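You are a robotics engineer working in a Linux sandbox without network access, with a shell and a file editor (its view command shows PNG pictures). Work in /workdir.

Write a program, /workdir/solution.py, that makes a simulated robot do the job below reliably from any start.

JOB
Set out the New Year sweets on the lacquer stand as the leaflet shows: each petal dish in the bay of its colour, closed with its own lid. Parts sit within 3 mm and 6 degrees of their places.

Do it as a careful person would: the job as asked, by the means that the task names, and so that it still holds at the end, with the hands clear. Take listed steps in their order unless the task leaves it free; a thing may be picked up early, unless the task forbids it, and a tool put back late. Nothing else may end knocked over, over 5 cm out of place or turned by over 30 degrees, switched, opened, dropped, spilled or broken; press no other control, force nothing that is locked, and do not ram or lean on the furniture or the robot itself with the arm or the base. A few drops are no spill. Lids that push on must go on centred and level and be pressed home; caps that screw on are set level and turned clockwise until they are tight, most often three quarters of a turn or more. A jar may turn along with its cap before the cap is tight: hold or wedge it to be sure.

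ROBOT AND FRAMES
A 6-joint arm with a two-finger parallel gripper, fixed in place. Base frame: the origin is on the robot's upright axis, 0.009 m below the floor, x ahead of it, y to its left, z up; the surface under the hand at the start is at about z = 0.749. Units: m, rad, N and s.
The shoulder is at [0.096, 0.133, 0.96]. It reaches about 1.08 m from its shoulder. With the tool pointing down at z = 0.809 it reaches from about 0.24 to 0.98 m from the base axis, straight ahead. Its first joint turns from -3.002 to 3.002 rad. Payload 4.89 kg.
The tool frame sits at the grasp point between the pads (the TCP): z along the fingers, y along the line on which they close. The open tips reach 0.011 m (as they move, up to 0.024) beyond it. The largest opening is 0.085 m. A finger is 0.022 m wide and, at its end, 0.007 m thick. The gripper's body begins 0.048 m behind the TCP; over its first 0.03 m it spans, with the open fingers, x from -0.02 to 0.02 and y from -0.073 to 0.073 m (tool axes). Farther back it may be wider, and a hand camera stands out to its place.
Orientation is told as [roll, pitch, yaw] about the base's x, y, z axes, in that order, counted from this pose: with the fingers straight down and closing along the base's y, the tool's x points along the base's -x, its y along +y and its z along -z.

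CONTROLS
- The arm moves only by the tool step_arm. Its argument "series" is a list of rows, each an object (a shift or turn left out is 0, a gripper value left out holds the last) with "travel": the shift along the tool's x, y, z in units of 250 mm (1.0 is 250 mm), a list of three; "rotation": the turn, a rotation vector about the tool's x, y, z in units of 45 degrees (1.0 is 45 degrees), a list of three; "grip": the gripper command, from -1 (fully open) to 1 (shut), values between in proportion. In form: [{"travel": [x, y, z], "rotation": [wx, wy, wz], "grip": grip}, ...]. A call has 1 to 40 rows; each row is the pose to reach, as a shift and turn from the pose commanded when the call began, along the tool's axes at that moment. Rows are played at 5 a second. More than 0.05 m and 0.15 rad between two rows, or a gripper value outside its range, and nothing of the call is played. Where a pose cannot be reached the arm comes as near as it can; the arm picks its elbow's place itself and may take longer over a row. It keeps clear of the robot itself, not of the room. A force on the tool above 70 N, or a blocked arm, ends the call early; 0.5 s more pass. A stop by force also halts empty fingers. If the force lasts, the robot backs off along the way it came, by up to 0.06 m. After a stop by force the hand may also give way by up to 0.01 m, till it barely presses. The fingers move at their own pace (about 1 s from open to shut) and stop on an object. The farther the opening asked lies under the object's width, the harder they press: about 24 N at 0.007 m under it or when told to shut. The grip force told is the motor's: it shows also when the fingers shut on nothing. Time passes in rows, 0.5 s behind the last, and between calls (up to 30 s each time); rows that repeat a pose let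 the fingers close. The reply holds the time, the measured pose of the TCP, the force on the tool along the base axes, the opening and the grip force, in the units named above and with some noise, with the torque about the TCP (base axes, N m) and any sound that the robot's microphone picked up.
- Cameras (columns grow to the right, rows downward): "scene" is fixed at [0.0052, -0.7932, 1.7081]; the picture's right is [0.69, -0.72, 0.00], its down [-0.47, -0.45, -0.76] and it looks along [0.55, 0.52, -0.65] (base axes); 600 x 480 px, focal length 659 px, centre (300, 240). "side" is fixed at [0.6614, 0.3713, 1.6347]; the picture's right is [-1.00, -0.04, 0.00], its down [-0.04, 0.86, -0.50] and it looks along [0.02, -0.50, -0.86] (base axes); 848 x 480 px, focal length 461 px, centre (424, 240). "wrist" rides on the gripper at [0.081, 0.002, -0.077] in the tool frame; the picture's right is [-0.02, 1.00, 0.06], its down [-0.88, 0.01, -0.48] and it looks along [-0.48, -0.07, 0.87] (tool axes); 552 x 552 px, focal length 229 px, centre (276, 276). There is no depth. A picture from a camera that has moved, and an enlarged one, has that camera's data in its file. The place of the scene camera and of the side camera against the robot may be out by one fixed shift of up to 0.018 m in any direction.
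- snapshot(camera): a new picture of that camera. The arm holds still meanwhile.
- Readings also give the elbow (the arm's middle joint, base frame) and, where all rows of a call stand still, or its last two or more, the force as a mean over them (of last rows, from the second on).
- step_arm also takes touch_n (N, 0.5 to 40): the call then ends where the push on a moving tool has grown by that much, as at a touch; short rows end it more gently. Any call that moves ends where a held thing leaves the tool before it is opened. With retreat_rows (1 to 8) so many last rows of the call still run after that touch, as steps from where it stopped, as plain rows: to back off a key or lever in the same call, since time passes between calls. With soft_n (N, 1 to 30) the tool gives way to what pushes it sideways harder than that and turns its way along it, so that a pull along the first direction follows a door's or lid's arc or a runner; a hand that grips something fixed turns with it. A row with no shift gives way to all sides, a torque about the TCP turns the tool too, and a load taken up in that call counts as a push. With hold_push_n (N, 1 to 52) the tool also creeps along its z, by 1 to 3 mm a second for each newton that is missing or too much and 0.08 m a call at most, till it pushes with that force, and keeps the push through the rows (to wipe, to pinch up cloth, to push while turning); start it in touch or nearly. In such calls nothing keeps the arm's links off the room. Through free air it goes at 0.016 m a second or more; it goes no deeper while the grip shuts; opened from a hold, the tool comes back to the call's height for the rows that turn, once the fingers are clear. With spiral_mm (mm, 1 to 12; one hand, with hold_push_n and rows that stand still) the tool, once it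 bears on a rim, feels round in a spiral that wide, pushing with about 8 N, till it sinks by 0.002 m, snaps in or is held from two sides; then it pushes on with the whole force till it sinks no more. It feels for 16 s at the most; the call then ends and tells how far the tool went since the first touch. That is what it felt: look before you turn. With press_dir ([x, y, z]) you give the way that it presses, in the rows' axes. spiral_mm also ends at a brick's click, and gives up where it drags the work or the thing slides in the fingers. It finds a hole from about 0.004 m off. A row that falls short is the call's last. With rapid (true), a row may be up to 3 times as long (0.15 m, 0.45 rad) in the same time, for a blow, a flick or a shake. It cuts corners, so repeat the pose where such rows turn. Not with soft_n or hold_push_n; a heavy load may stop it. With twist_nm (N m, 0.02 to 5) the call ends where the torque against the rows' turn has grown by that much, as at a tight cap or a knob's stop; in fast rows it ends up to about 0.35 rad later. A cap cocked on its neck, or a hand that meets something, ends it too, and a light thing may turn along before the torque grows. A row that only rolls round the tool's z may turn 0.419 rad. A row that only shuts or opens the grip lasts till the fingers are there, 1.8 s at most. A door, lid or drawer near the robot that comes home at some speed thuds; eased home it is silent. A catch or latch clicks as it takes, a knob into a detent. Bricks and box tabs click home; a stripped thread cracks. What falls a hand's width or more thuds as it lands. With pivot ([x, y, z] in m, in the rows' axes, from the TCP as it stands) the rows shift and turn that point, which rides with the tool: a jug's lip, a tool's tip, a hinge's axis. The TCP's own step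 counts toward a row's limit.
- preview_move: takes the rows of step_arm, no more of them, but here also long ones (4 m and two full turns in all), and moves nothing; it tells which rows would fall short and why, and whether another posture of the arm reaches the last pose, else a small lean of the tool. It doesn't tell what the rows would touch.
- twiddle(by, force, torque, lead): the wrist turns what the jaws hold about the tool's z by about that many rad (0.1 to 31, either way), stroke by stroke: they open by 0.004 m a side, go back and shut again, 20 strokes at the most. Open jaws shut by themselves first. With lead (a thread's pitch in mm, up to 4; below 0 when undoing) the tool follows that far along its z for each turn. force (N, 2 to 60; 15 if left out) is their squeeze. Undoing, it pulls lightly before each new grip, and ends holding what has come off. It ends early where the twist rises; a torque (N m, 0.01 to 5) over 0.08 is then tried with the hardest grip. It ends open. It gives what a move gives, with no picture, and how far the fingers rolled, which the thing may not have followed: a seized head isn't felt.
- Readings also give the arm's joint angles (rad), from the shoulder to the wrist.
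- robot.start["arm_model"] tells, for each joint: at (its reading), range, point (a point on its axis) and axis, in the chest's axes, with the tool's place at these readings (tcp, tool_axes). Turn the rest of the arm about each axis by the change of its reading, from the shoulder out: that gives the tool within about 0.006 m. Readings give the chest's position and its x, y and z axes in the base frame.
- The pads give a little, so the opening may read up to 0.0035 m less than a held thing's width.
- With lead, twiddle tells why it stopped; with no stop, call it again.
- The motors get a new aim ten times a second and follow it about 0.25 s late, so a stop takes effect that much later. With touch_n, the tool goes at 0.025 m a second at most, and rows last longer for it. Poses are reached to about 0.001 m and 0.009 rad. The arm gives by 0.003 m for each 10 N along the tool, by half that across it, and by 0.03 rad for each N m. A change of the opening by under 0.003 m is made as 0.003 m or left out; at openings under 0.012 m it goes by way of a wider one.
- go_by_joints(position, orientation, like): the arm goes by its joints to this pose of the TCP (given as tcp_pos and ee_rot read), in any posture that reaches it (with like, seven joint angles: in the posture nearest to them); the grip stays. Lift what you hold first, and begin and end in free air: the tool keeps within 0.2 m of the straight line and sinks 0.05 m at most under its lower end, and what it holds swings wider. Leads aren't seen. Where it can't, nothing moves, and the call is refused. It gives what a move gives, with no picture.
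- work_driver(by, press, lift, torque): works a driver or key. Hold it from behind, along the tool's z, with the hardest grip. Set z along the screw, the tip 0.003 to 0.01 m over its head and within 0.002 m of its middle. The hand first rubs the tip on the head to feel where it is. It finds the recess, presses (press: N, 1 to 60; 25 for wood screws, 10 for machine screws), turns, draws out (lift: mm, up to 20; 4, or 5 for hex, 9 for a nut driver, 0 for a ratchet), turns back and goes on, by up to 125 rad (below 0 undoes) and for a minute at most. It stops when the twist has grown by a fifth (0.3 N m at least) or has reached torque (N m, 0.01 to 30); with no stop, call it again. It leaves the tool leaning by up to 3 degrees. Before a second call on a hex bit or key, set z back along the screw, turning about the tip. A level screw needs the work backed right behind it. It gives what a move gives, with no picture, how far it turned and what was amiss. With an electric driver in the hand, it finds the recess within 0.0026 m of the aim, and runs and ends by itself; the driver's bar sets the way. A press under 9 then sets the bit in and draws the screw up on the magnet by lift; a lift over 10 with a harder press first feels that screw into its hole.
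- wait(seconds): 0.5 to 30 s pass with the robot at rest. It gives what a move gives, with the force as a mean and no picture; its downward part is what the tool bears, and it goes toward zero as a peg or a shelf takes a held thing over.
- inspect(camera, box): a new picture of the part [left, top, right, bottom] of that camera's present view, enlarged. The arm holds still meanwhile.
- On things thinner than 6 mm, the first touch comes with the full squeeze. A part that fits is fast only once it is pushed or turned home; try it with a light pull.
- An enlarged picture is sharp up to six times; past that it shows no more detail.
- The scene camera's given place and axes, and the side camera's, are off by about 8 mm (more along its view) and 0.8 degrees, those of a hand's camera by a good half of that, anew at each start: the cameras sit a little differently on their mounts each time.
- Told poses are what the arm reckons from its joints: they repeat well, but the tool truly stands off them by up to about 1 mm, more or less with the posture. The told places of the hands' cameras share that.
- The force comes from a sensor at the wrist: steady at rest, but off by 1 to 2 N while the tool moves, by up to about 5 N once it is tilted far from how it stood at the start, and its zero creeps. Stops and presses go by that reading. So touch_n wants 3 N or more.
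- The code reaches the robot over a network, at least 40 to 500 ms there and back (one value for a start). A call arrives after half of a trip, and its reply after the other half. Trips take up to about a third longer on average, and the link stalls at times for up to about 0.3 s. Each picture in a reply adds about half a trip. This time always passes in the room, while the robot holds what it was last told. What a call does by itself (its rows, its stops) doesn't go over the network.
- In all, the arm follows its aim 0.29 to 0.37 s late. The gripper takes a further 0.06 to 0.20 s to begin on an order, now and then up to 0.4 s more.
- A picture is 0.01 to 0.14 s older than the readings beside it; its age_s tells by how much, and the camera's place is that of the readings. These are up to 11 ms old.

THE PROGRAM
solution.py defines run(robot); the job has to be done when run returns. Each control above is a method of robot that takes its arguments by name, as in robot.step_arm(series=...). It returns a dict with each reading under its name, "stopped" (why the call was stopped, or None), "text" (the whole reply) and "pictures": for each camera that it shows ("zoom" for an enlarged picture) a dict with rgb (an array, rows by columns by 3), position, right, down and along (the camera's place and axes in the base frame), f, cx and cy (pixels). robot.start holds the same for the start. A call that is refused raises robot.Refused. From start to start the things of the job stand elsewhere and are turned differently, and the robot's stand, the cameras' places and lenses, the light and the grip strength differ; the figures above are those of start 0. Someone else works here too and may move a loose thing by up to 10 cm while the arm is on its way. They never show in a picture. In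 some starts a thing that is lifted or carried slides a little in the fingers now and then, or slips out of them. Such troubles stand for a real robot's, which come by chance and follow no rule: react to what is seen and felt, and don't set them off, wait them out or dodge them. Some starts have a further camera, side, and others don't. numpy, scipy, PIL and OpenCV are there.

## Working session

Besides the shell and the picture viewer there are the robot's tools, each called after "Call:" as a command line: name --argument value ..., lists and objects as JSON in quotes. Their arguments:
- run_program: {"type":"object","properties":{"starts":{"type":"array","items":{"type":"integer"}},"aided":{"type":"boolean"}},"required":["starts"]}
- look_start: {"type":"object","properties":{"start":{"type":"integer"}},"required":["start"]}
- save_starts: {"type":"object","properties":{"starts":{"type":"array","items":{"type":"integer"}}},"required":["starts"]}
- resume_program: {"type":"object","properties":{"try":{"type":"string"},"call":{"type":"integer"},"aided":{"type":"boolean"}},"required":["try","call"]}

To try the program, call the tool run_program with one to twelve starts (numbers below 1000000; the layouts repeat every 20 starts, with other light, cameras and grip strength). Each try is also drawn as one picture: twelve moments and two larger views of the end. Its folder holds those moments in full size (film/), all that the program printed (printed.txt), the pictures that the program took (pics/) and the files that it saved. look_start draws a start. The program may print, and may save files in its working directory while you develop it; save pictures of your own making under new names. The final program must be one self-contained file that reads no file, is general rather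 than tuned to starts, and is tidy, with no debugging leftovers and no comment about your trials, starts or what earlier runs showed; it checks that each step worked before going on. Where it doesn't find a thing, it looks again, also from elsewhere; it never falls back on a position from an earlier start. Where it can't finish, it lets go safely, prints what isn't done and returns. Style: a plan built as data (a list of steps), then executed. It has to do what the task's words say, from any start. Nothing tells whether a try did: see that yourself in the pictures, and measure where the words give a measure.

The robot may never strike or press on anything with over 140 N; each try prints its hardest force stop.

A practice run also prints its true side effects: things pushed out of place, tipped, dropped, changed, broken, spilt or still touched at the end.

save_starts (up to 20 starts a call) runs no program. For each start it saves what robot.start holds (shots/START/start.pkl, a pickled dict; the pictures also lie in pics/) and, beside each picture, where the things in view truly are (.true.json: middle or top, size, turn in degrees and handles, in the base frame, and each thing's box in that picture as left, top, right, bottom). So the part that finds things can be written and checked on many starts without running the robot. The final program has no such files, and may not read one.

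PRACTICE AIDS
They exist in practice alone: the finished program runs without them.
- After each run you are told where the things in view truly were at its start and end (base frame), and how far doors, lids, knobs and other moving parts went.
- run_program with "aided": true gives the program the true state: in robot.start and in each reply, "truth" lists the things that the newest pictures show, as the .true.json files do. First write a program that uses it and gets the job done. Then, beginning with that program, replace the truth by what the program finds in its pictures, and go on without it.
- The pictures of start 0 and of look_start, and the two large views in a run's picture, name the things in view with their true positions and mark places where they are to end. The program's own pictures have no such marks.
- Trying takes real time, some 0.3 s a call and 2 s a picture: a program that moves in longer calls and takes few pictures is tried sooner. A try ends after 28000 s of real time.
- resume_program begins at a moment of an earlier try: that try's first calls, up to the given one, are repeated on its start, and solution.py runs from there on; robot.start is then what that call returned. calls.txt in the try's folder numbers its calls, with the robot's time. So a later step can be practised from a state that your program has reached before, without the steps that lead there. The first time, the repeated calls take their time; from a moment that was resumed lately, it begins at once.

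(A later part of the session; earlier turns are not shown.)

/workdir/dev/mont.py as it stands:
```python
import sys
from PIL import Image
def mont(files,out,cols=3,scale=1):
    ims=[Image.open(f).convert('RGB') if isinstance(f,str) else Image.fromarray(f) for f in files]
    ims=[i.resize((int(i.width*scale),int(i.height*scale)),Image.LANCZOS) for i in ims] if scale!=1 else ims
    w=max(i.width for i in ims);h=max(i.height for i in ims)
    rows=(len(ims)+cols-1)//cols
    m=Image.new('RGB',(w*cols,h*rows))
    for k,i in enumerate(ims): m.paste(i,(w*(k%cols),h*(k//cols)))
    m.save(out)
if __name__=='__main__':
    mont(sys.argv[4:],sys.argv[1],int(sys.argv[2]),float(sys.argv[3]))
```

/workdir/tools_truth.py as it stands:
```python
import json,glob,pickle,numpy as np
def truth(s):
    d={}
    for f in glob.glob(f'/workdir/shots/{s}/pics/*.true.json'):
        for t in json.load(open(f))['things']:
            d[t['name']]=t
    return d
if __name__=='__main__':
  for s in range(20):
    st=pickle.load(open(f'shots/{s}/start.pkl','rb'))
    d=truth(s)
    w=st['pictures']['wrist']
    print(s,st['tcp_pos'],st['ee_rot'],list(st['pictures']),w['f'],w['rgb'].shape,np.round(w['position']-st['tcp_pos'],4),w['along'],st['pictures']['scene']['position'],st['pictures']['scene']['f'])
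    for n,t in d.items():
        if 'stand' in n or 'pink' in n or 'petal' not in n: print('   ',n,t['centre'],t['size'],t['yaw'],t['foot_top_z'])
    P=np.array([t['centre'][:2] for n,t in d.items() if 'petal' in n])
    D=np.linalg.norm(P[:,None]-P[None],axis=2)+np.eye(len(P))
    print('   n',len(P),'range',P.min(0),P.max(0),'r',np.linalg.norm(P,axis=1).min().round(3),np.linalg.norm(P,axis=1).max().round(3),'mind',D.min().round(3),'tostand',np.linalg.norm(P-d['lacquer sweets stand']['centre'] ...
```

View /tmp/a.png

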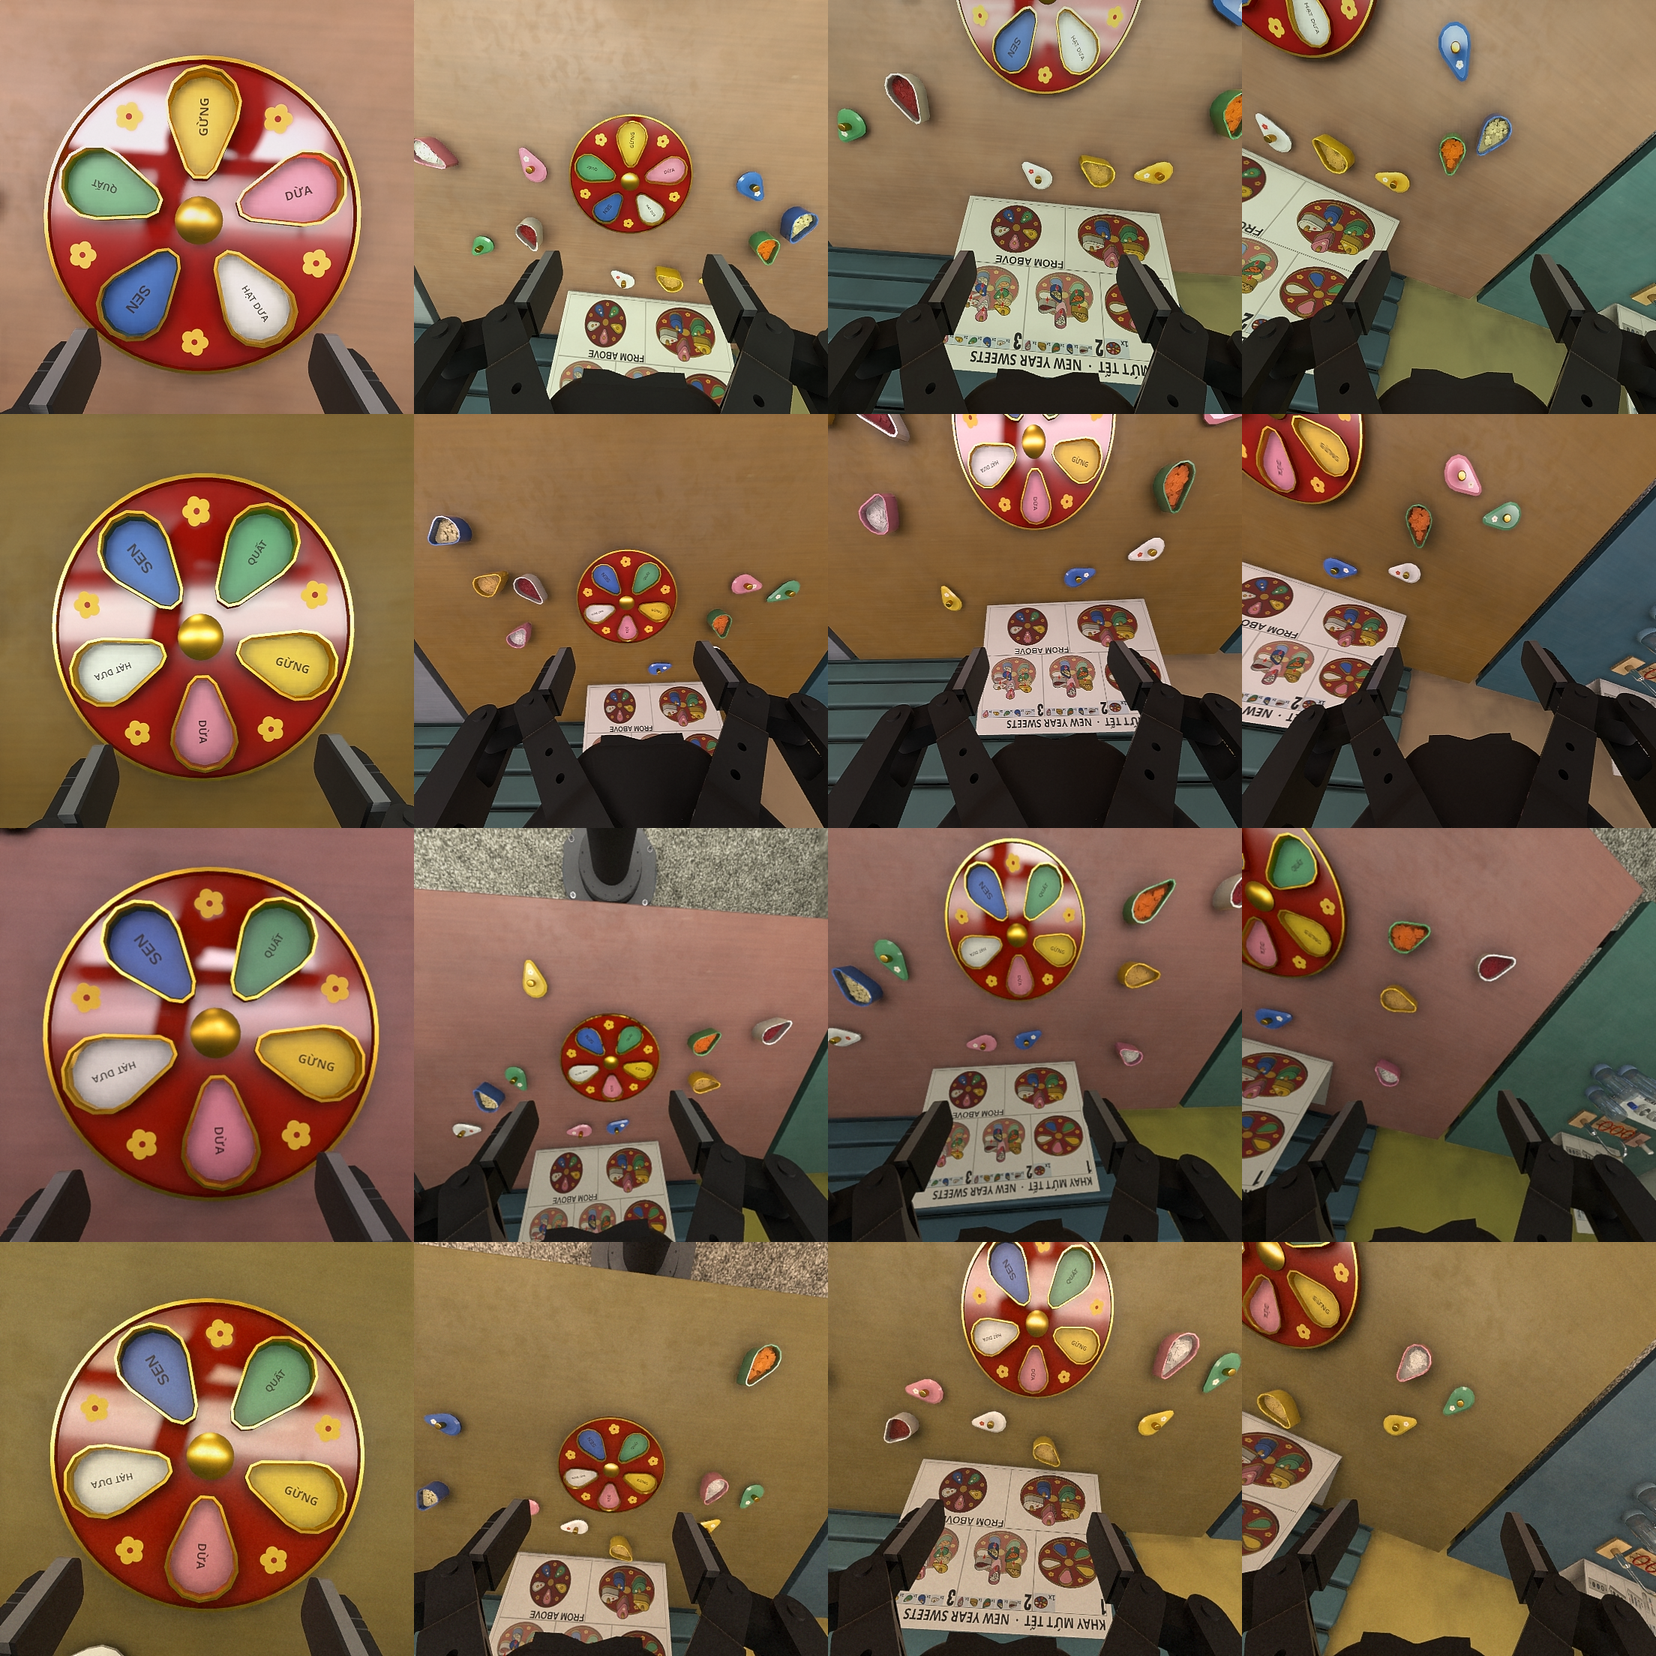

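View /tmp/b.png

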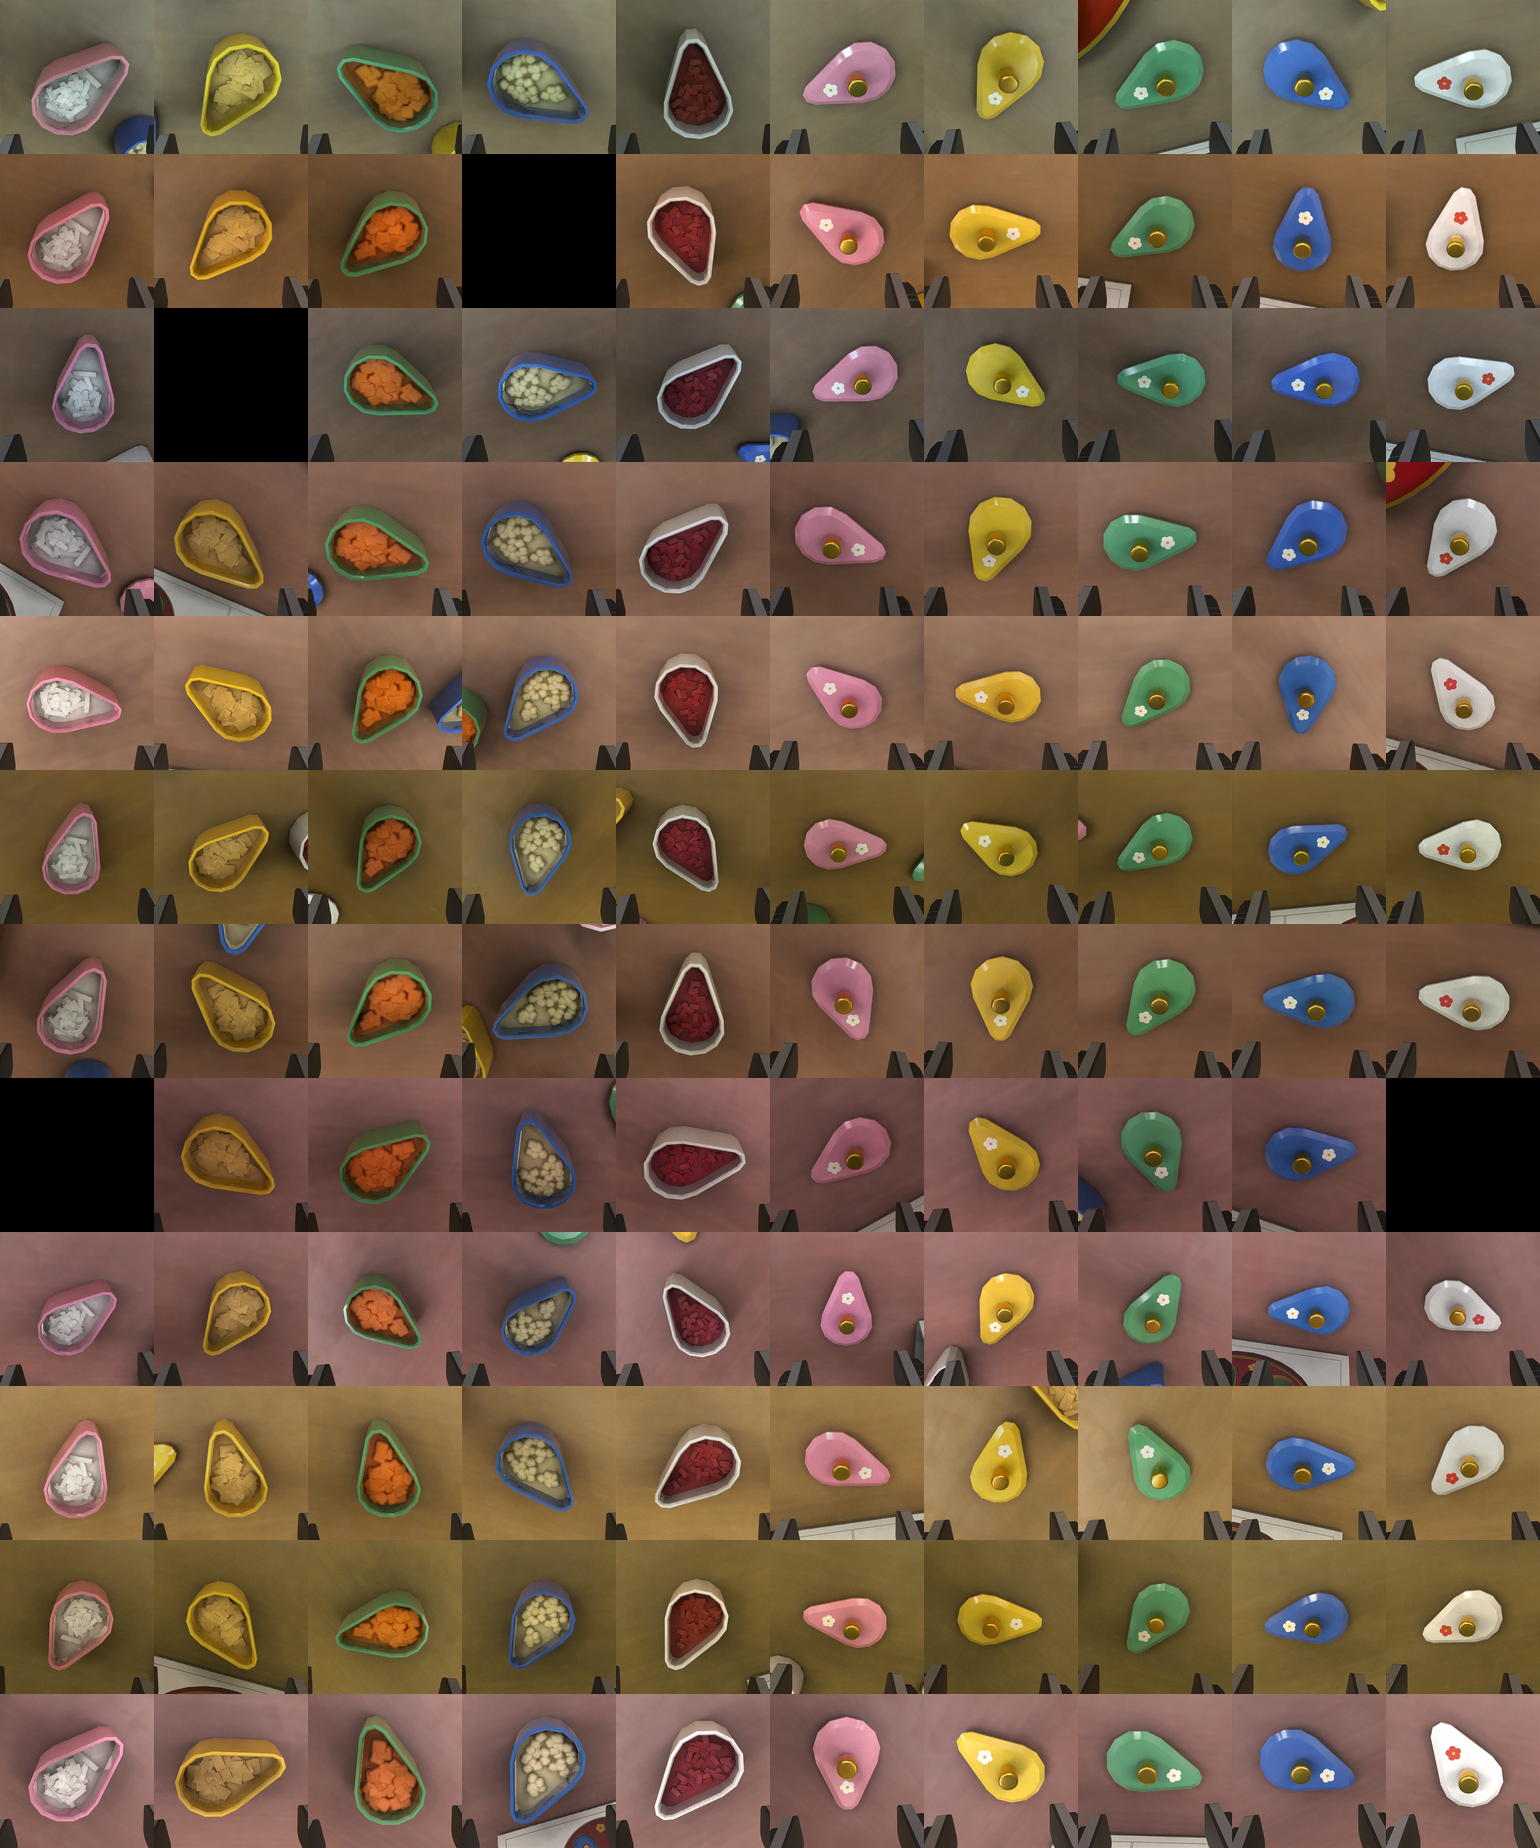

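```bash
cd /workdir; mkdir -p src; cat > src/1_shapes.py <<'E'
"""Sets out the New Year sweets: each petal dish in the bay of its colour, then each lid on its dish.

Things are found and measured by fitting their edges to the hand camera's pictures; colour only
names them. The stand is the target on which that camera is calibrated, and it gives the height of
the table and the size of the set. Poses are 4 x 4 matrices. A part's own frame lies under the
middle of its outline, with x from the pointed to the round end.
"""
from dataclasses import dataclass
from itertools import product
from typing import NamedTuple

import cv2
import numpy as np
from numpy.linalg import inv, norm
from scipy import fft
from scipy.optimize import least_squares, linear_sum_assignment
from scipy.spatial.transform import Rotation

MM = 0.001
DEG = np.pi / 180
UP = np.array([0.0, 0.0, 1.0])

# The set's proportions, in units of 1/83 of a dish's length. The unit itself is measured.
HALF_PETAL = [(41.5, 0.0), (38.4, 12.9), (29.7, 22.7), (17.0, 27.2), (3.9, 25.4), (-36.0, 9.2), (-41.5, 3.8)]
DISH_TOP, RIM_WIDTH = 38.0, 2.2
PLUG_TOP, LID_EDGE_TOP, LID_TOP, LID_BEVEL = 6.3, 9.5, 13.6, 5.4
KNOB_X, KNOB_RADIUS, KNOB_TOP = 7.6, 7.8, 32.0
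FLOWER_X, FLOWER_SPREAD, FLOWER_LEAF, FLOWER_DOT = -16.4, 3.75, 2.75, 1.35
DECK_TOP, RING_TOP, BAY_TOP = 17.0, 20.8, 27.2
STAND_RADIUS, RING_WIDTH = 137.3, 4.0
BAY_RADIUS, BAY_INSIDE, BAY_OUTSIDE = 80.6, 2.15, 4.45
DOT_CIRCLE, DOT_RADIUS = 109.4, 2.7
BAY_ANGLES = np.arange(5) * 72 * DEG


# ---------------------------------------------------------------- geometry

def frame(position=(0, 0, 0), yaw=0.0, turn=(0, 0, 0)):
    """The pose at a position, turned by yaw about z and then by a rotation vector."""
    pose = np.eye(4)
    pose[:3, :3] = (Rotation.from_rotvec(turn) * Rotation.from_rotvec(yaw * UP)).as_matrix()
    pose[:3, 3] = position
    return pose


def transform(pose, points):
    return np.asarray(points) @ pose[:3, :3].T + pose[:3, 3]


def raised(pose, height):
    return frame(height * UP) @ pose


def yaw_of(pose):
    return np.arctan2(pose[1, 0], pose[0, 0])


def tilt_of(pose):
    return np.arccos(np.clip(pose[2, 2], -1, 1))


def apart(first, second):
    """The distance and the angle between two poses."""
    step = inv(first) @ second
    return norm(step[:3, 3]), Rotation.from_matrix(step[:3, :3]).magnitude()


def box(xs, ys, zs):
    return np.array(list(product(xs, ys, zs)))


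def at_height(outline, *heights):
    return np.vstack([np.c_[outline, np.full(len(outline), z)] for z in heights])


def circle(radius, centre=(0, 0), count=12):
    angles = np.arange(count) * 2 * np.pi / count
    return np.c_[np.cos(angles), np.sin(angles)] * radius + centre


def petal(grow=0.0):
    """The corners of the petal outline, anticlockwise, with its sides moved outward by grow."""
    half = np.array(HALF_PETAL)
    corners = np.vstack([half, half[:0:-1] * [1, -1]])
    sides = np.roll(corners, -1, axis=0) - corners
    after = sides[:, ::-1] * [1, -1] / norm(sides, axis=1, keepdims=True)
    before = np.roll(after, 1, axis=0)
    return corners + grow * (before + after) / (1 + (before * after).sum(axis=1, keepdims=True))


def flower():
    """The outline of the flower that is printed on a lid."""
    leaves = np.repeat(90 * DEG + BAY_ANGLES, 6)
    around = leaves + np.tile(np.linspace(-80, 80, 6), 5) * DEG
    return (FLOWER_SPREAD * np.c_[np.cos(leaves), np.sin(leaves)]
            + FLOWER_LEAF * np.c_[np.cos(around), np.sin(around)] + [FLOWER_X, 0])


class Edges(NamedTuple):
    """Points on a thing's edges. One shows where both of its `faces` point toward the camera."""
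    points: np.ndarray
    tangents: np.ndarray
    faces: np.ndarray

    def scaled(self, unit):
        return self._replace(points=self.points * unit)


TOP, SIDE, BEHIND, BEVEL = (0, 1), (1, 0), (-1, 0), (0.6, 0.8)     # (outward, upward) parts of a normal
OPEN_SIDE = (1, -0.12)


def loop(outline, height, spacing, faces=(TOP, TOP)):
    """The edges along a closed, level outline."""
    points, tangents = [], []
    for start, end in zip(outline, np.roll(outline, -1, axis=0)):
        count = max(1, round(norm(end - start) / spacing))
        points += [start + (end - start) * (k + 0.5) / count for k in range(count)]
        tangents += [(end - start) / norm(end - start)] * count
    tangents = at_height(np.array(tangents), 0)
    normals = [out * np.cross(tangents, UP) + up * UP for out, up in faces]
    return Edges(at_height(np.array(points), height), tangents, np.stack(normals, axis=1))


def joined(loops):
    return Edges(*map(np.concatenate, zip(*loops)))


def bay_rims(grow):
    outline = at_height(petal(grow) + [BAY_RADIUS, 0], 0)
    return [loop(transform(frame(yaw=angle), outline)[:, :2], BAY_TOP, 4) for angle in BAY_ANGLES]


def stand_edges():
    dots = [loop(circle(DOT_RADIUS, centre), DECK_TOP, 4) for centre in -circle(DOT_CIRCLE, count=5)]
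    rings = [loop(circle(STAND_RADIUS - inset, count=64), RING_TOP, 20) for inset in (0, RING_WIDTH)]
    return joined(bay_rims(BAY_OUTSIDE) + bay_rims(BAY_INSIDE) + dots + rings)


EDGES = {
    "stand": stand_edges(),
    "dish": joined([loop(petal(), DISH_TOP, 2), loop(petal(-RIM_WIDTH), DISH_TOP, 3),
                    loop(petal(), 0, 3, (OPEN_SIDE, OPEN_SIDE))]),
    "lid": joined([loop(petal(), PLUG_TOP, 2, (SIDE, SIDE)), loop(petal(), LID_EDGE_TOP, 2, (BEHIND, BEVEL)),
                   loop(petal(-LID_BEVEL), LID_TOP, 4), loop(flower(), LID_TOP, 2),
                   loop(circle(FLOWER_DOT, (FLOWER_X, 0), 8), LID_TOP, 2)]),
}

# The level outlines by which things are searched for.
OUTLINES = {
    "stand": joined(bay_rims(BAY_OUTSIDE - 1) + [loop(circle(STAND_RADIUS - 3, count=128), BAY_TOP, 20)]),
    "dish": loop(petal(-1), DISH_TOP, 2),
    "lid": loop(petal(), LID_EDGE_TOP - 1, 2),
}

# The corners of the convex blocks that a part is made of.
BLOCKS = {
    "dish": [at_height(petal(), 0, DISH_TOP)],
    "lid": [at_height(petal(), 0, LID_TOP), at_height(circle(KNOB_RADIUS + 1, (KNOB_X, 0)), LID_TOP, KNOB_TOP)],
}


def fingertip(gap):
    """How far the fingers reach beyond the TCP: they swing on links as they open."""
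    return np.sqrt(0.057 ** 2 - (gap / 2 - 0.005) ** 2) - 0.0325


def hand_blocks(gap):
    """The fingers, their links and the gripper's body as convex blocks in the tool frame."""
    tip, half = fingertip(gap), gap / 2
    finger = np.vstack([box((-0.012, 0.012), (half - 0.001, half + 0.009), [tip]),
                        box((-0.012, 0.012), (half - 0.001, half + 0.017), [tip - 0.02, tip - 0.04])])
    links = np.vstack([box((-0.02, 0.02), (half + 0.001, half + 0.034), [tip - 0.039]),
                       box((-0.02, 0.02), (0.006, 0.075), [-0.06])])
    body = np.vstack([box((-0.02, 0.02), (-0.03, 0.03), [-0.047]), box((-0.04, 0.04), (-0.075, 0.075), [-0.066])])
    return [finger, finger * [1, -1, 1], links, links * [1, -1, 1], body]


E
cat > src/2_vision.py <<'E'
# ---------------------------------------------------------------- pictures

def sample(image, pixels, mode=cv2.INTER_LINEAR, outside=0):
    """The image's values at a list or a grid of pixels."""
    grid = np.asarray(pixels, np.float32)
    values = cv2.remap(image, grid if grid.ndim == 3 else grid[None], None, mode, borderValue=outside)
    return values if grid.ndim == 3 else values[0]


def edge_tensor(rgb, blur):
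    """The xx, xy and yy products of the colour gradient."""
    smooth = cv2.GaussianBlur(rgb, (0, 0), blur)
    gx, gy = cv2.Sobel(smooth, -1, 1, 0, scale=1 / 8), cv2.Sobel(smooth, -1, 0, 1, scale=1 / 8)
    return np.dstack([(gx * gx).sum(axis=2), (gx * gy).sum(axis=2), (gy * gy).sum(axis=2)])


class View:
    """A picture with its camera, and a mask of what is known to be in the way."""

    def __init__(self, picture, correction=np.eye(4)):
        self.told = frame(picture["position"])
        self.told[:3, :3] = Rotation.from_matrix(np.c_[picture["right"], picture["down"], picture["along"]]).as_matrix()
        self.camera = self.told @ correction
        self.focal = picture["f"]
        self.middle = np.array([picture["cx"], picture["cy"]]) - 0.5
        self.rgb = np.asarray(picture["rgb"], np.float32)
        self.tensor = edge_tensor(self.rgb, 0.9)
        self.covered = np.zeros(self.rgb.shape[:2], np.uint8)

    def project(self, points, camera=None):
        local = transform(inv(self.camera if camera is None else camera), points)
        return self.middle + self.focal * local[..., :2] / np.maximum(local[..., 2:], 0.005)

    def cover(self, pose, blocks):
        for block in blocks:
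            hull = cv2.convexHull(self.project(transform(pose, block)).round().astype(np.int32))
            cv2.fillConvexPoly(self.covered, hull, 1)
            cv2.polylines(self.covered, [hull], True, 1, 5)

    def shows(self, pixels):
        return sample(self.covered, pixels, cv2.INTER_NEAREST, outside=1) == 0

    def colours(self, points):
        pixels = self.project(points)
        return sample(self.rgb, pixels)[self.shows(pixels)]


class Matches(NamedTuple):
    """Edge points of a thing, each with the picture's edge that it was paired with."""
    view: View
    points: np.ndarray
    pixels: np.ndarray
    across: np.ndarray      # normals in the picture, in metres per pixel
    looked_for: int

    def misses(self, pose, camera=None):
        return ((self.view.project(transform(pose, self.points), camera) - self.pixels) * self.across).sum(axis=1)


def match_edges(view, edges, pose, reach):
    """Pairs each edge point that shows with a clear edge of the picture within about `reach` metres."""
    points = transform(pose, edges.points)
    rays = view.camera[:3, 3] - points
    pixels = view.project(points)
    shown = (np.einsum("nkj,nj->nk", edges.faces, rays @ pose[:3, :3]) > 0).all(axis=1) & view.shows(pixels)
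    along = view.project(transform(pose, edges.points + MM * edges.tangents)) - pixels
    normals = along[:, ::-1] * [1, -1] / (norm(along, axis=1, keepdims=True) + 1e-9)
    pixel_size = np.maximum(-rays @ view.camera[:3, 2], 0.005) / view.focal
    spread = np.maximum(reach / pixel_size, 1.0)
    steps = np.linspace(-2.5, 2.5, 41)
    rake = pixels[:, None] + (normals * spread[:, None])[:, None] * steps[:, None]
    xx, xy, yy = np.moveaxis(sample(view.tensor, rake, cv2.INTER_CUBIC), 2, 0)
    nx, ny = normals.T[:, :, None]
    crossing = xx * nx ** 2 + 2 * xy * nx * ny + yy * ny ** 2
    strength = np.sqrt(np.maximum(crossing, 0))
    left, mid, right = strength[:, :-2], strength[:, 1:-1], strength[:, 2:]
    peaks = (mid > left) & (mid >= right) & (mid > 1.5) & (crossing > 0.85 * (xx + yy))[:, 1:-1]
    merit = peaks * mid / (mid + 8) * np.exp(-steps[1:-1] ** 2 / 2)
    rows = np.flatnonzero(shown & peaks.any(axis=1))
    best = merit[rows].argmax(axis=1)
    left, mid, right = left[rows, best], mid[rows, best], right[rows, best]
    shift = (steps[best + 1] + (steps[1] - steps[0]) * (right - left) / (4 * mid - 2 * left - 2 * right + 1e-6))
    return Matches(view, edges.points[rows], pixels[rows] + normals[rows] * (shift * spread[rows])[:, None],
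                   normals[rows] * pixel_size[rows, None], int(shown.sum()))


class Fit(NamedTuple):
    pose: np.ndarray
    support: float          # the share of the edges looked for that lie where the pose puts them


# How far a fit may shift along, and turn about, the thing's own axes.
LEVEL = np.array([0.05, 0.05, 1e-7, 1e-6, 1e-6, 1.0])
FREE = np.array([0.05, 0.05, 0.05, 1.0, 1.0, 1.0])


def fit_edges(views, edges, guess, freedom, reaches=(1.5, 1.0, 0.7, 0.5, 0.35, 0.35)):
    """Moves a thing from the guess until its edges lie on those of the pictures. Reaches are in mm."""
    def moved(change):
        return guess @ frame(change[:3], turn=change[3:])

    def misses(change):
        pose = moved(change)
        return np.concatenate([m.misses(pose) for m in matches])

    change = np.zeros(6)
    for reach in reaches:
        matches = [match_edges(view, edges, moved(change), reach * MM) for view in views]
        pixel_sizes = np.concatenate([norm(m.across, axis=1) for m in matches])
        if len(pixel_sizes) < 20:
            return Fit(guess, 0.0)
        noise = np.maximum(0.5 * reach * MM, 0.5 * pixel_sizes)
        now = misses(change)
        slopes = np.array([(misses(change + 1e-6 * axis) - now) / 1e-6 for axis in np.eye(6)]) * freedom[:, None]
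        for _ in range(3):
            weighted = slopes / (noise ** 2 + now ** 2)
            change -= freedom * np.linalg.solve(weighted @ slopes.T + np.eye(6), weighted @ now + change / freedom)
            now = misses(change)
    on_edge = np.abs(now) < np.maximum(0.3 * MM, 0.7 * pixel_sizes)
    return Fit(moved(change), on_edge.sum() / max(sum(m.looked_for for m in matches), 50))


def edge_map(views, plane, half, step):
    """The pictures' edges laid onto a plane: a complex number a cell, with twice the gradient's angle."""
    count = fft.next_fast_len(int(2 * half / step))
    ticks = (np.arange(count) - count // 2) * step
    cells = transform(plane, np.dstack([*np.meshgrid(ticks, ticks), np.zeros((count, count))]))
    total, weights = np.zeros((count, count), np.complex64), np.zeros((count, count), np.float32)
    for view in views:
        rays = view.camera[:3, 3] - cells
        steepness = rays @ plane[:3, 2] / norm(rays, axis=2)
        pixels = view.project(cells)
        blur = 0.4 * step * view.focal / norm(view.camera[:3, 3] - plane[:3, 3])
        xx, xy, yy = np.moveaxis(edge_tensor(sample(cv2.GaussianBlur(view.rgb, (0, 0), blur), pixels), 0.6), 2, 0)
        weight = cv2.erode(view.shows(pixels).astype(np.uint8), np.ones((5, 5))) * np.clip(4 * steepness - 1, 0, 1)
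        total += weight * (xx - yy + 2j * xy) / (xx + yy + 25)
        weights += weight
    return total / np.maximum(weights, 1), ticks


def search(views, outline, base, half, step, yaws, count=1):
    """The best poses for an outline that stands on the xy plane of `base`, as (score, pose) pairs."""
    field, ticks = edge_map(views, base @ frame(outline.points[0, 2] * UP), half, step)
    spectrum = fft.fft2(field)
    spots = (outline.points[:, 0] + 1j * outline.points[:, 1]) / step
    normals = outline.tangents[:, 1] - 1j * outline.tangents[:, 0]
    scores, turns = np.zeros(field.shape, np.float32), np.zeros(field.shape)
    for yaw in yaws:
        turned = np.round(spots * np.exp(1j * yaw))
        stamp = np.zeros_like(field)
        np.add.at(stamp, (turned.imag.astype(int), turned.real.astype(int)), (normals * np.exp(1j * yaw)) ** 2)
        score = fft.ifft2(spectrum * fft.fft2(stamp).conj()).real / len(spots)
        turns[score > scores] = yaw
        scores = np.maximum(scores, score)
    found = []
    for _ in range(count):
        row, column = np.unravel_index(scores.argmax(), scores.shape)
        found.append((float(scores[row, column]), base @ frame((ticks[column], ticks[row], 0), turns[row, column])))
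        cv2.circle(scores, (int(column), int(row)), round(0.03 / step), 0, -1)
    return found


def search_stand(view, near, half, step, units):
    """The score, pose and unit of the likeliest stand; its yaw is good to a fifth of a turn only."""
    yaws = np.arange(0, 72 * DEG, step / 0.07)
    found = [(*search([view], OUTLINES["stand"].scaled(unit), frame(near), half, step, yaws)[0], unit)
             for unit in units]
    return max(found, key=lambda entry: entry[0])


def turned_like(stand, other):
    """The stand's pose, turned by whole bays to lie as nearly as it can like the other."""
    return stand @ frame(yaw=round(yaw_of(inv(stand) @ other) / BAY_ANGLES[1]) * BAY_ANGLES[1])


def calibrate(views, near):
    """From several views of the stand: its pose, the set's unit, the camera's correction, the worst support."""
    _, stand, unit = search_stand(views[0], near, 0.2, 1.5 * MM, np.arange(0.78, 1.16, 0.015) * MM)
    edges = EDGES["stand"].scaled(unit)
    matches = []
    for view in views:
        _, guess, seeming = search_stand(view, near, 0.2, 1.5 * MM, unit * np.linspace(0.97, 1.03, 5))
        guess[:3, 3] += (guess[:3, 3] - view.camera[:3, 3]) * (unit / seeming - 1)
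        fit = fit_edges([view], edges, turned_like(guess, stand), FREE, (3, 2, 2, 1.5, 1, 0.7, 0.5))
        matches.append(match_edges(view, edges, fit.pose, 0.5 * MM))

    def unpack(values):
        return frame(values[:3], values[3]), np.diag([values[4]] * 3 + [1]), frame(values[5:8], turn=values[8:])

    def misses(values):
        pose, growth, correction = unpack(values)
        return [m.misses(pose @ growth, m.view.told @ correction) for m in matches]

    first = np.r_[stand[:3, 3], yaw_of(stand), 1, np.zeros(6)]
    best = least_squares(lambda values: np.concatenate(misses(values)) / MM, first,
                         loss="soft_l1", f_scale=0.3, x_scale="jac").x
    support = min((np.abs(miss) < 0.7 * MM).sum() / max(m.looked_for, 50) for miss, m in zip(misses(best), matches))
    stand, _, correction = unpack(best)
    return stand, unit * best[4], correction, support


E
cat > dev/lib.py <<'E'
import glob,pickle,sys,time
sys.path[:0]=['/workdir','/workdir/dev']
for _f in sorted(glob.glob('/workdir/src/*.py')): exec(compile(open(_f).read(),_f,'exec'))
from mont import mont
from tools_truth import truth
np.set_printoptions(suppress=True,linewidth=200)
def tool_of(r):
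    T=frame(r['tcp_pos']); T[:3,:3]=Rotation.from_euler('xyz',r['ee_rot']).as_matrix()@np.diag([-1.,1,-1]); return T
def view_of(r,cor=np.eye(4)):
    v=View(list(r['pictures'].values())[0],cor); v.cover(tool_of(r),hand_blocks(r['finger_gap'])); return v
def draw(v,edges=None,pose=None,k=2):
    im=cv2.resize(v.rgb.astype(np.uint8),None,fx=k,fy=k,interpolation=cv2.INTER_CUBIC)
    cs,_=cv2.findContours(cv2.resize(v.covered,None,fx=k,fy=k),cv2.RETR_LIST,cv2.CHAIN_APPROX_NONE); cv2.drawContours(im,cs,-1,(0,255,255),1)
    if edges is not None:
        m=match_edges(v,edges,pose,.35*MM); ok={tuple(p) for p,e in zip(m.points,m.misses(pose)) if abs(e)<.3*MM}
        P=transform(pose,edges.points); rays=v.camera[:3,3]-P; px=v.project(P)
        sh=(np.einsum("nkj,nj->nk", edges.faces, rays @ pose[:3, :3]) > 0).all(axis=1)&v.shows(px)
        for p,q in zip(edges.points[sh],px[sh]):
            cv2.circle(im,tuple(np.round(((q+.5)*k-.5)*16).astype(int)),24,(0,255,0) if tuple(p) in ok else (255,0,255),-1,cv2.LINE_AA,4)
    return im
S12=(1,2,3,4,5,6,7,8,9,10,15,16)
E
cat > dev/t_cal.py <<'E'
from lib import *
out={}
for s in S12:
    L=pickle.load(open(f'runs/004_start{s}/out.pkl','rb')); T=truth(s)['lacquer sweets stand']
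    views=[view_of(r) for t,r in L if t=='stand']; t0=time.time()
    st,u,cor,sup=calibrate(views,np.r_[np.array(T['centre'][:2])+[.02,-.01],.749])
    out[s]=(st,u,cor)
    print(s,((st[:3,3]-[*T['centre'][:2],T['foot_top_z'][0]])*1e3).round(1),round((yaw_of(st)/DEG-T['yaw']-90+36)%72-36,1),round(u*1e3,4),round(T['size'][0]/u,1),(cor[:3,3]*1e3).round(1),round(sup,2),round(time.time()-t0,1))
pickle.dump(out,open('dev/cals.pkl','wb'))
E
python3 dev/t_cal.py
```

```text
Traceback (most recent call last):
  File "/workdir/dev/t_cal.py", line 5, in <module>
    views=[view_of(r) for t,r in L if t=='stand']; t0=time.time()
           ~~~~~~~^^^
  File "/workdir/dev/lib.py", line 10, in view_of
    v=View(list(r['pictures'].values())[0],cor); v.cover(tool_of(r),hand_blocks(r['finger_gap'])); return v
                                                         ~~~~~~~^^^
  File "/workdir/dev/lib.py", line 8, in tool_of
    T=frame(r['tcp_pos']); T[:3,:3]=Rotation.from_euler('xyz',r['ee_rot']).as_matrix()@np.diag([-1.,1,-1]); return T
            ~^^^^^^^^^^^
KeyError: 'tcp_pos'
```

```bash
cd /workdir; python3 - <<'E'
s=open('dev/lib.py').read()
a=s.index('def view_of'); b=s.index('def draw')
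s=s[:a]+'''import functools
@functools.cache
def mount(s):
    st=pickle.load(open(f'/workdir/shots/{s}/start.pkl','rb')); return inv(tool_of(st))@View(st['pictures']['wrist']).told
def view_of(r,s,cor=np.eye(4),gap=.085):
    v=View(list(r['pictures'].values())[0],cor); v.cover(v.told@inv(mount(s)),hand_blocks(gap)); return v
'''+s[b:]
open('dev/lib.py','w').write(s)
E
sed -i 's/view_of(r)/view_of(r,s)/' dev/t_cal.py; python3 dev/t_cal.py
```

```text
1 [  0.7  -0.2 -10.9] -1.2 1.0918 258.3 [-0.1  4.4 -7.9] 0.51 3.6
2 [ 0.3 -0.5 -8.5] -0.1 1.0466 264.7 [  6.    1.1 -17. ] 0.46 3.5
3 [-0.7 -0.4  0.9] -0.2 0.8994 276.9 [-4.7  3.   5.1] 0.45 3.5
4 [ 0.1 -0.3 -0.1] 0.5 1.0048 273.7 [ 6.1  0.1 -4.9] 0.5 3.5
5 [ 0.1  0.5 -6.9] -0.3 0.9552 263.8 [  1.9   1.5 -12.2] 0.62 3.6
6 [ -0.2  -0.2 -11.1] -0.2 0.9586 256.6 [  0.8   8.8 -17.6] 0.54 3.6
7 [ 0.1  0.3 -8.6] 0.1 1.0232 259.0 [ 1.3  7.6 -9.5] 0.46 3.6
8 [-0.2  0.8 -6.2] 0.1 0.9674 263.6 [ 1.5  4.7 -0.7] 0.43 3.5
9 [-0.8  0.8 -4.4] 0.1 0.9322 269.3 [  0.7  -1.8 -19.1] 0.57 3.4
10 [-0.2  0.6  0.1] -0.5 0.9231 273.0 [ 2.2 -0.7  1.7] 0.46 3.3
15 [0.1 0.8 1.3] -0.4 0.8833 276.2 [ 2.9 -4.  -0.8] 0.47 3.3
16 [ 0.6 -0.5 -1.7] -0.0 1.0361 272.2 [2.4 3.8 0.8] 0.76 3.3
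```

```bash
cd /workdir; cat > dev/t_geo.py <<'E'
from lib import *
v=np.load('dev/cal0.npy'); cor=frame(v[5:8],turn=v[8:11])
L=pickle.load(open('runs/003_start0/out.pkl','rb'))
V=lambda ids:[view_of(L[i][1],0,cor) for i in ids]
st=frame([v[0],v[1],.749],v[3]+np.pi)
def refine(name,views,pose,make,x0):
    x=np.array(x0,float)
    for reach in (.6,.4,.3):
        E=make(x).scaled(MM); ms=[match_edges(w,E,pose,reach*MM) for w in views]
        idx=[[int(norm(E.points-p,axis=1).argmin()) for p in m.points] for m in ms]
        J=[(make(x+1e-5*e).points-make(x).points)*MM/1e-5 for e in np.eye(len(x))]
        f=lambda d:np.concatenate([m._replace(points=(E.points+np.tensordot(d,J,1))[i]).misses(pose) for m,i in zip(ms,idx) if len(i)])/MM
        r=least_squares(f,0*x,loss='cauchy',f_scale=.15); x=x+r.x
    print(name,np.round(x0,2),'->',x.round(2),'sup',round((abs(r.fun)<.3).sum()/sum(m.looked_for for m in ms),2),'med',np.median(abs(r.fun)).round(3))
vs=V(range(16))
for w in vs:
    f=fit_edges([w],EDGES['stand'].scaled(MM),st,FREE); print(((f.pose-st)[:3,3]*1e3).round(2),round(f.support,2),end=' | ')
print()
def rims(x):
    o=at_height(petal(x[0])+[x[1],0],0); return joined([loop(transform(frame(yaw=a),o)[:,:2],x[2],4) for a in BAY_ANGLES])
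refine('bay out',vs,st,rims,[BAY_OUTSIDE,BAY_RADIUS,BAY_TOP]); refine('bay in',vs,st,rims,[BAY_INSIDE,BAY_RADIUS,BAY_TOP])
refine('bay chamfer',vs[10:],st,rims,[.7,BAY_RADIUS,24.6])
refine('ring out',vs,st,lambda x:loop(circle(x[0],count=64),x[1],20),[STAND_RADIUS,RING_TOP]); refine('ring in',vs,st,lambda x:loop(circle(x[0],count=64),x[1],20),[STAND_RADIUS-4,RING_TOP])
refine('dots',vs,st,lambda x:joined([loop(circle(x[0],c),x[2],4) for c in -circle(x[1],count=5)]),[DOT_RADIUS,DOT_CIRCLE,DECK_TOP])
vd=V(range(16,22)); d=fit_edges(vd,EDGES['dish'].scaled(MM),frame([.673,.098,.749],4*DEG),LEVEL); print(d.support)
for nm,x0,fc in (('rim',[0,38],(TOP,TOP)),('rim in',[-2.2,38],(TOP,TOP)),('foot',[0,0],(OPEN_SIDE,)*2),('cham',[-3,36.6],(TOP,TOP))): refine(nm,vd,d.pose,lambda x:loop(petal(x[0]),x[1],2,fc),x0)
vl=V(range(22,28)); l=fit_edges(vl,EDGES['lid'].scaled(MM),frame([.579,.211,.749],62*DEG),LEVEL); print(l.support)
for nm,x0,fc in (('low',[0,6.3],(SIDE,SIDE)),('edge',[0,9.5],(BEHIND,BEVEL)),('top',[-5.4,13.6],(TOP,TOP))): refine(nm,vl,l.pose,lambda x:loop(petal(x[0]),x[1],2,fc),x0)
refine('fl',vl,l.pose,lambda x:loop((flower()-[FLOWER_X,0])*x[0]+[x[1],x[2]],x[3],2),[1,FLOWER_X,0,LID_TOP])
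refine('dot',vl,l.pose,lambda x:loop(circle(x[0],(x[1],0),8),x[2],2),[1.35,FLOWER_X,LID_TOP])
refine('knob',vl,l.pose,lambda x:loop(circle(x[0],(x[1],x[2]),24),x[3],2,(BEHIND,BEHIND)),[7.3,KNOB_X,0,31.4])
mont([draw(vs[1],EDGES['stand'].scaled(MM),st,1.5),draw(vd[17],EDGES['dish'].scaled(MM),d.pose,1.5),draw(vl[1],EDGES['lid'].scaled(MM),l.pose,1.5),draw(view_of(L[29][1],0,cor,.0156),EDGES['lid'].scaled(MM),l.pose,1.5)],'/tmp/a.png',2,.85)
E
python3 dev/t_geo.py
```

```text
[-0.04  0.    0.16] 0.78 | [-0.03  0.08 -0.24] 0.79 | [0.18 0.03 0.22] 0.76 | [ 0.16 -0.1  -0.08] 0.77 | [ 0.03 -0.01 -0.04] 0.8 | [0.03 0.   0.12] 0.82 | [-0.06  0.19  0.13] 0.86 | [ 0.21 -0.05  0.12] 0.77 | [ 0.05 -0.11  0.16] 0.82 | [0.01 0.18 0.29] 0.81 | [-0.19 -0.37 -1.53] 0.96 | [-0.05 -0.54 -1.14] 0.86 | [-0.45  0.2   0.03] 0.87 | [-0.12 -0.25 -0.94] 0.86 | [-0.18 -0.23 -0.18] 0.86 | [-0.29  0.26 -0.89] 0.87 | 
bay out [ 4.45 80.6  27.2 ] -> [ 4.65 80.44 27.09] sup 0.92 med 0.103
bay in [ 2.15 80.6  27.2 ] -> [ 2.24 80.46 27.07] sup 0.78 med 0.122
bay chamfer [ 0.7 80.6 24.6] -> [ 0.78 80.47 24.8 ] sup 0.87 med 0.074
ring out [137.3  20.8] -> [137.81  20.84] sup 0.89 med 0.125
ring in [133.3  20.8] -> [134.42  20.68] sup 0.89 med 0.108
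dots [  2.7 109.4  17. ] -> [  2.66 109.31  17.07] sup 0.94 med 0.103
0.848068669527897
rim [ 0 38] -> [ 0.02 37.74] sup 0.95 med 0.096
rim in [-2.2 38. ] -> [-2.21 37.75] sup 0.89 med 0.108
foot [0 0] -> [-0.09  1.64] sup 0.96 med 0.082
cham [-3.  36.6] -> [-3.29 36.22] sup 0.96 med 0.115
0.7039647577092512
low [0.  6.3] -> [-0.2   6.48] sup 0.82 med 0.099
edge [0.  9.5] -> [0.   9.82] sup 0.99 med 0.111
top [-5.4 13.6] -> [-5.28 14.06] sup 0.94 med 0.08
fl [  1.  -16.4   0.   13.6] -> [  1.   -16.37  -0.1   14.47] sup 0.96 med 0.099
dot [  1.35 -16.4   13.6 ] -> [  1.4  -16.35  14.47] sup 1.0 med 0.075
knob [ 7.3  7.6  0.  31.4] -> [ 7.2   7.19 -0.37 31.25] sup 0.78 med 0.127Traceback (most recent call last):
  File "/workdir/dev/t_geo.py", line 32, in <module>
    mont([draw(vs[1],EDGES['stand'].scaled(MM),st,1.5),draw(vd[17],EDGES['dish'].scaled(MM),d.pose,1.5),draw(vl[1],EDGES['lid'].scaled(MM),l.pose,1.5),draw(view_of(L[29][1],0,cor,.0156),EDGES['lid'].scaled(MM),l.pose,1.5)],'/tmp/a.png',2,.85)
                                                            ~~^^^^
IndexError: list index out of range
```

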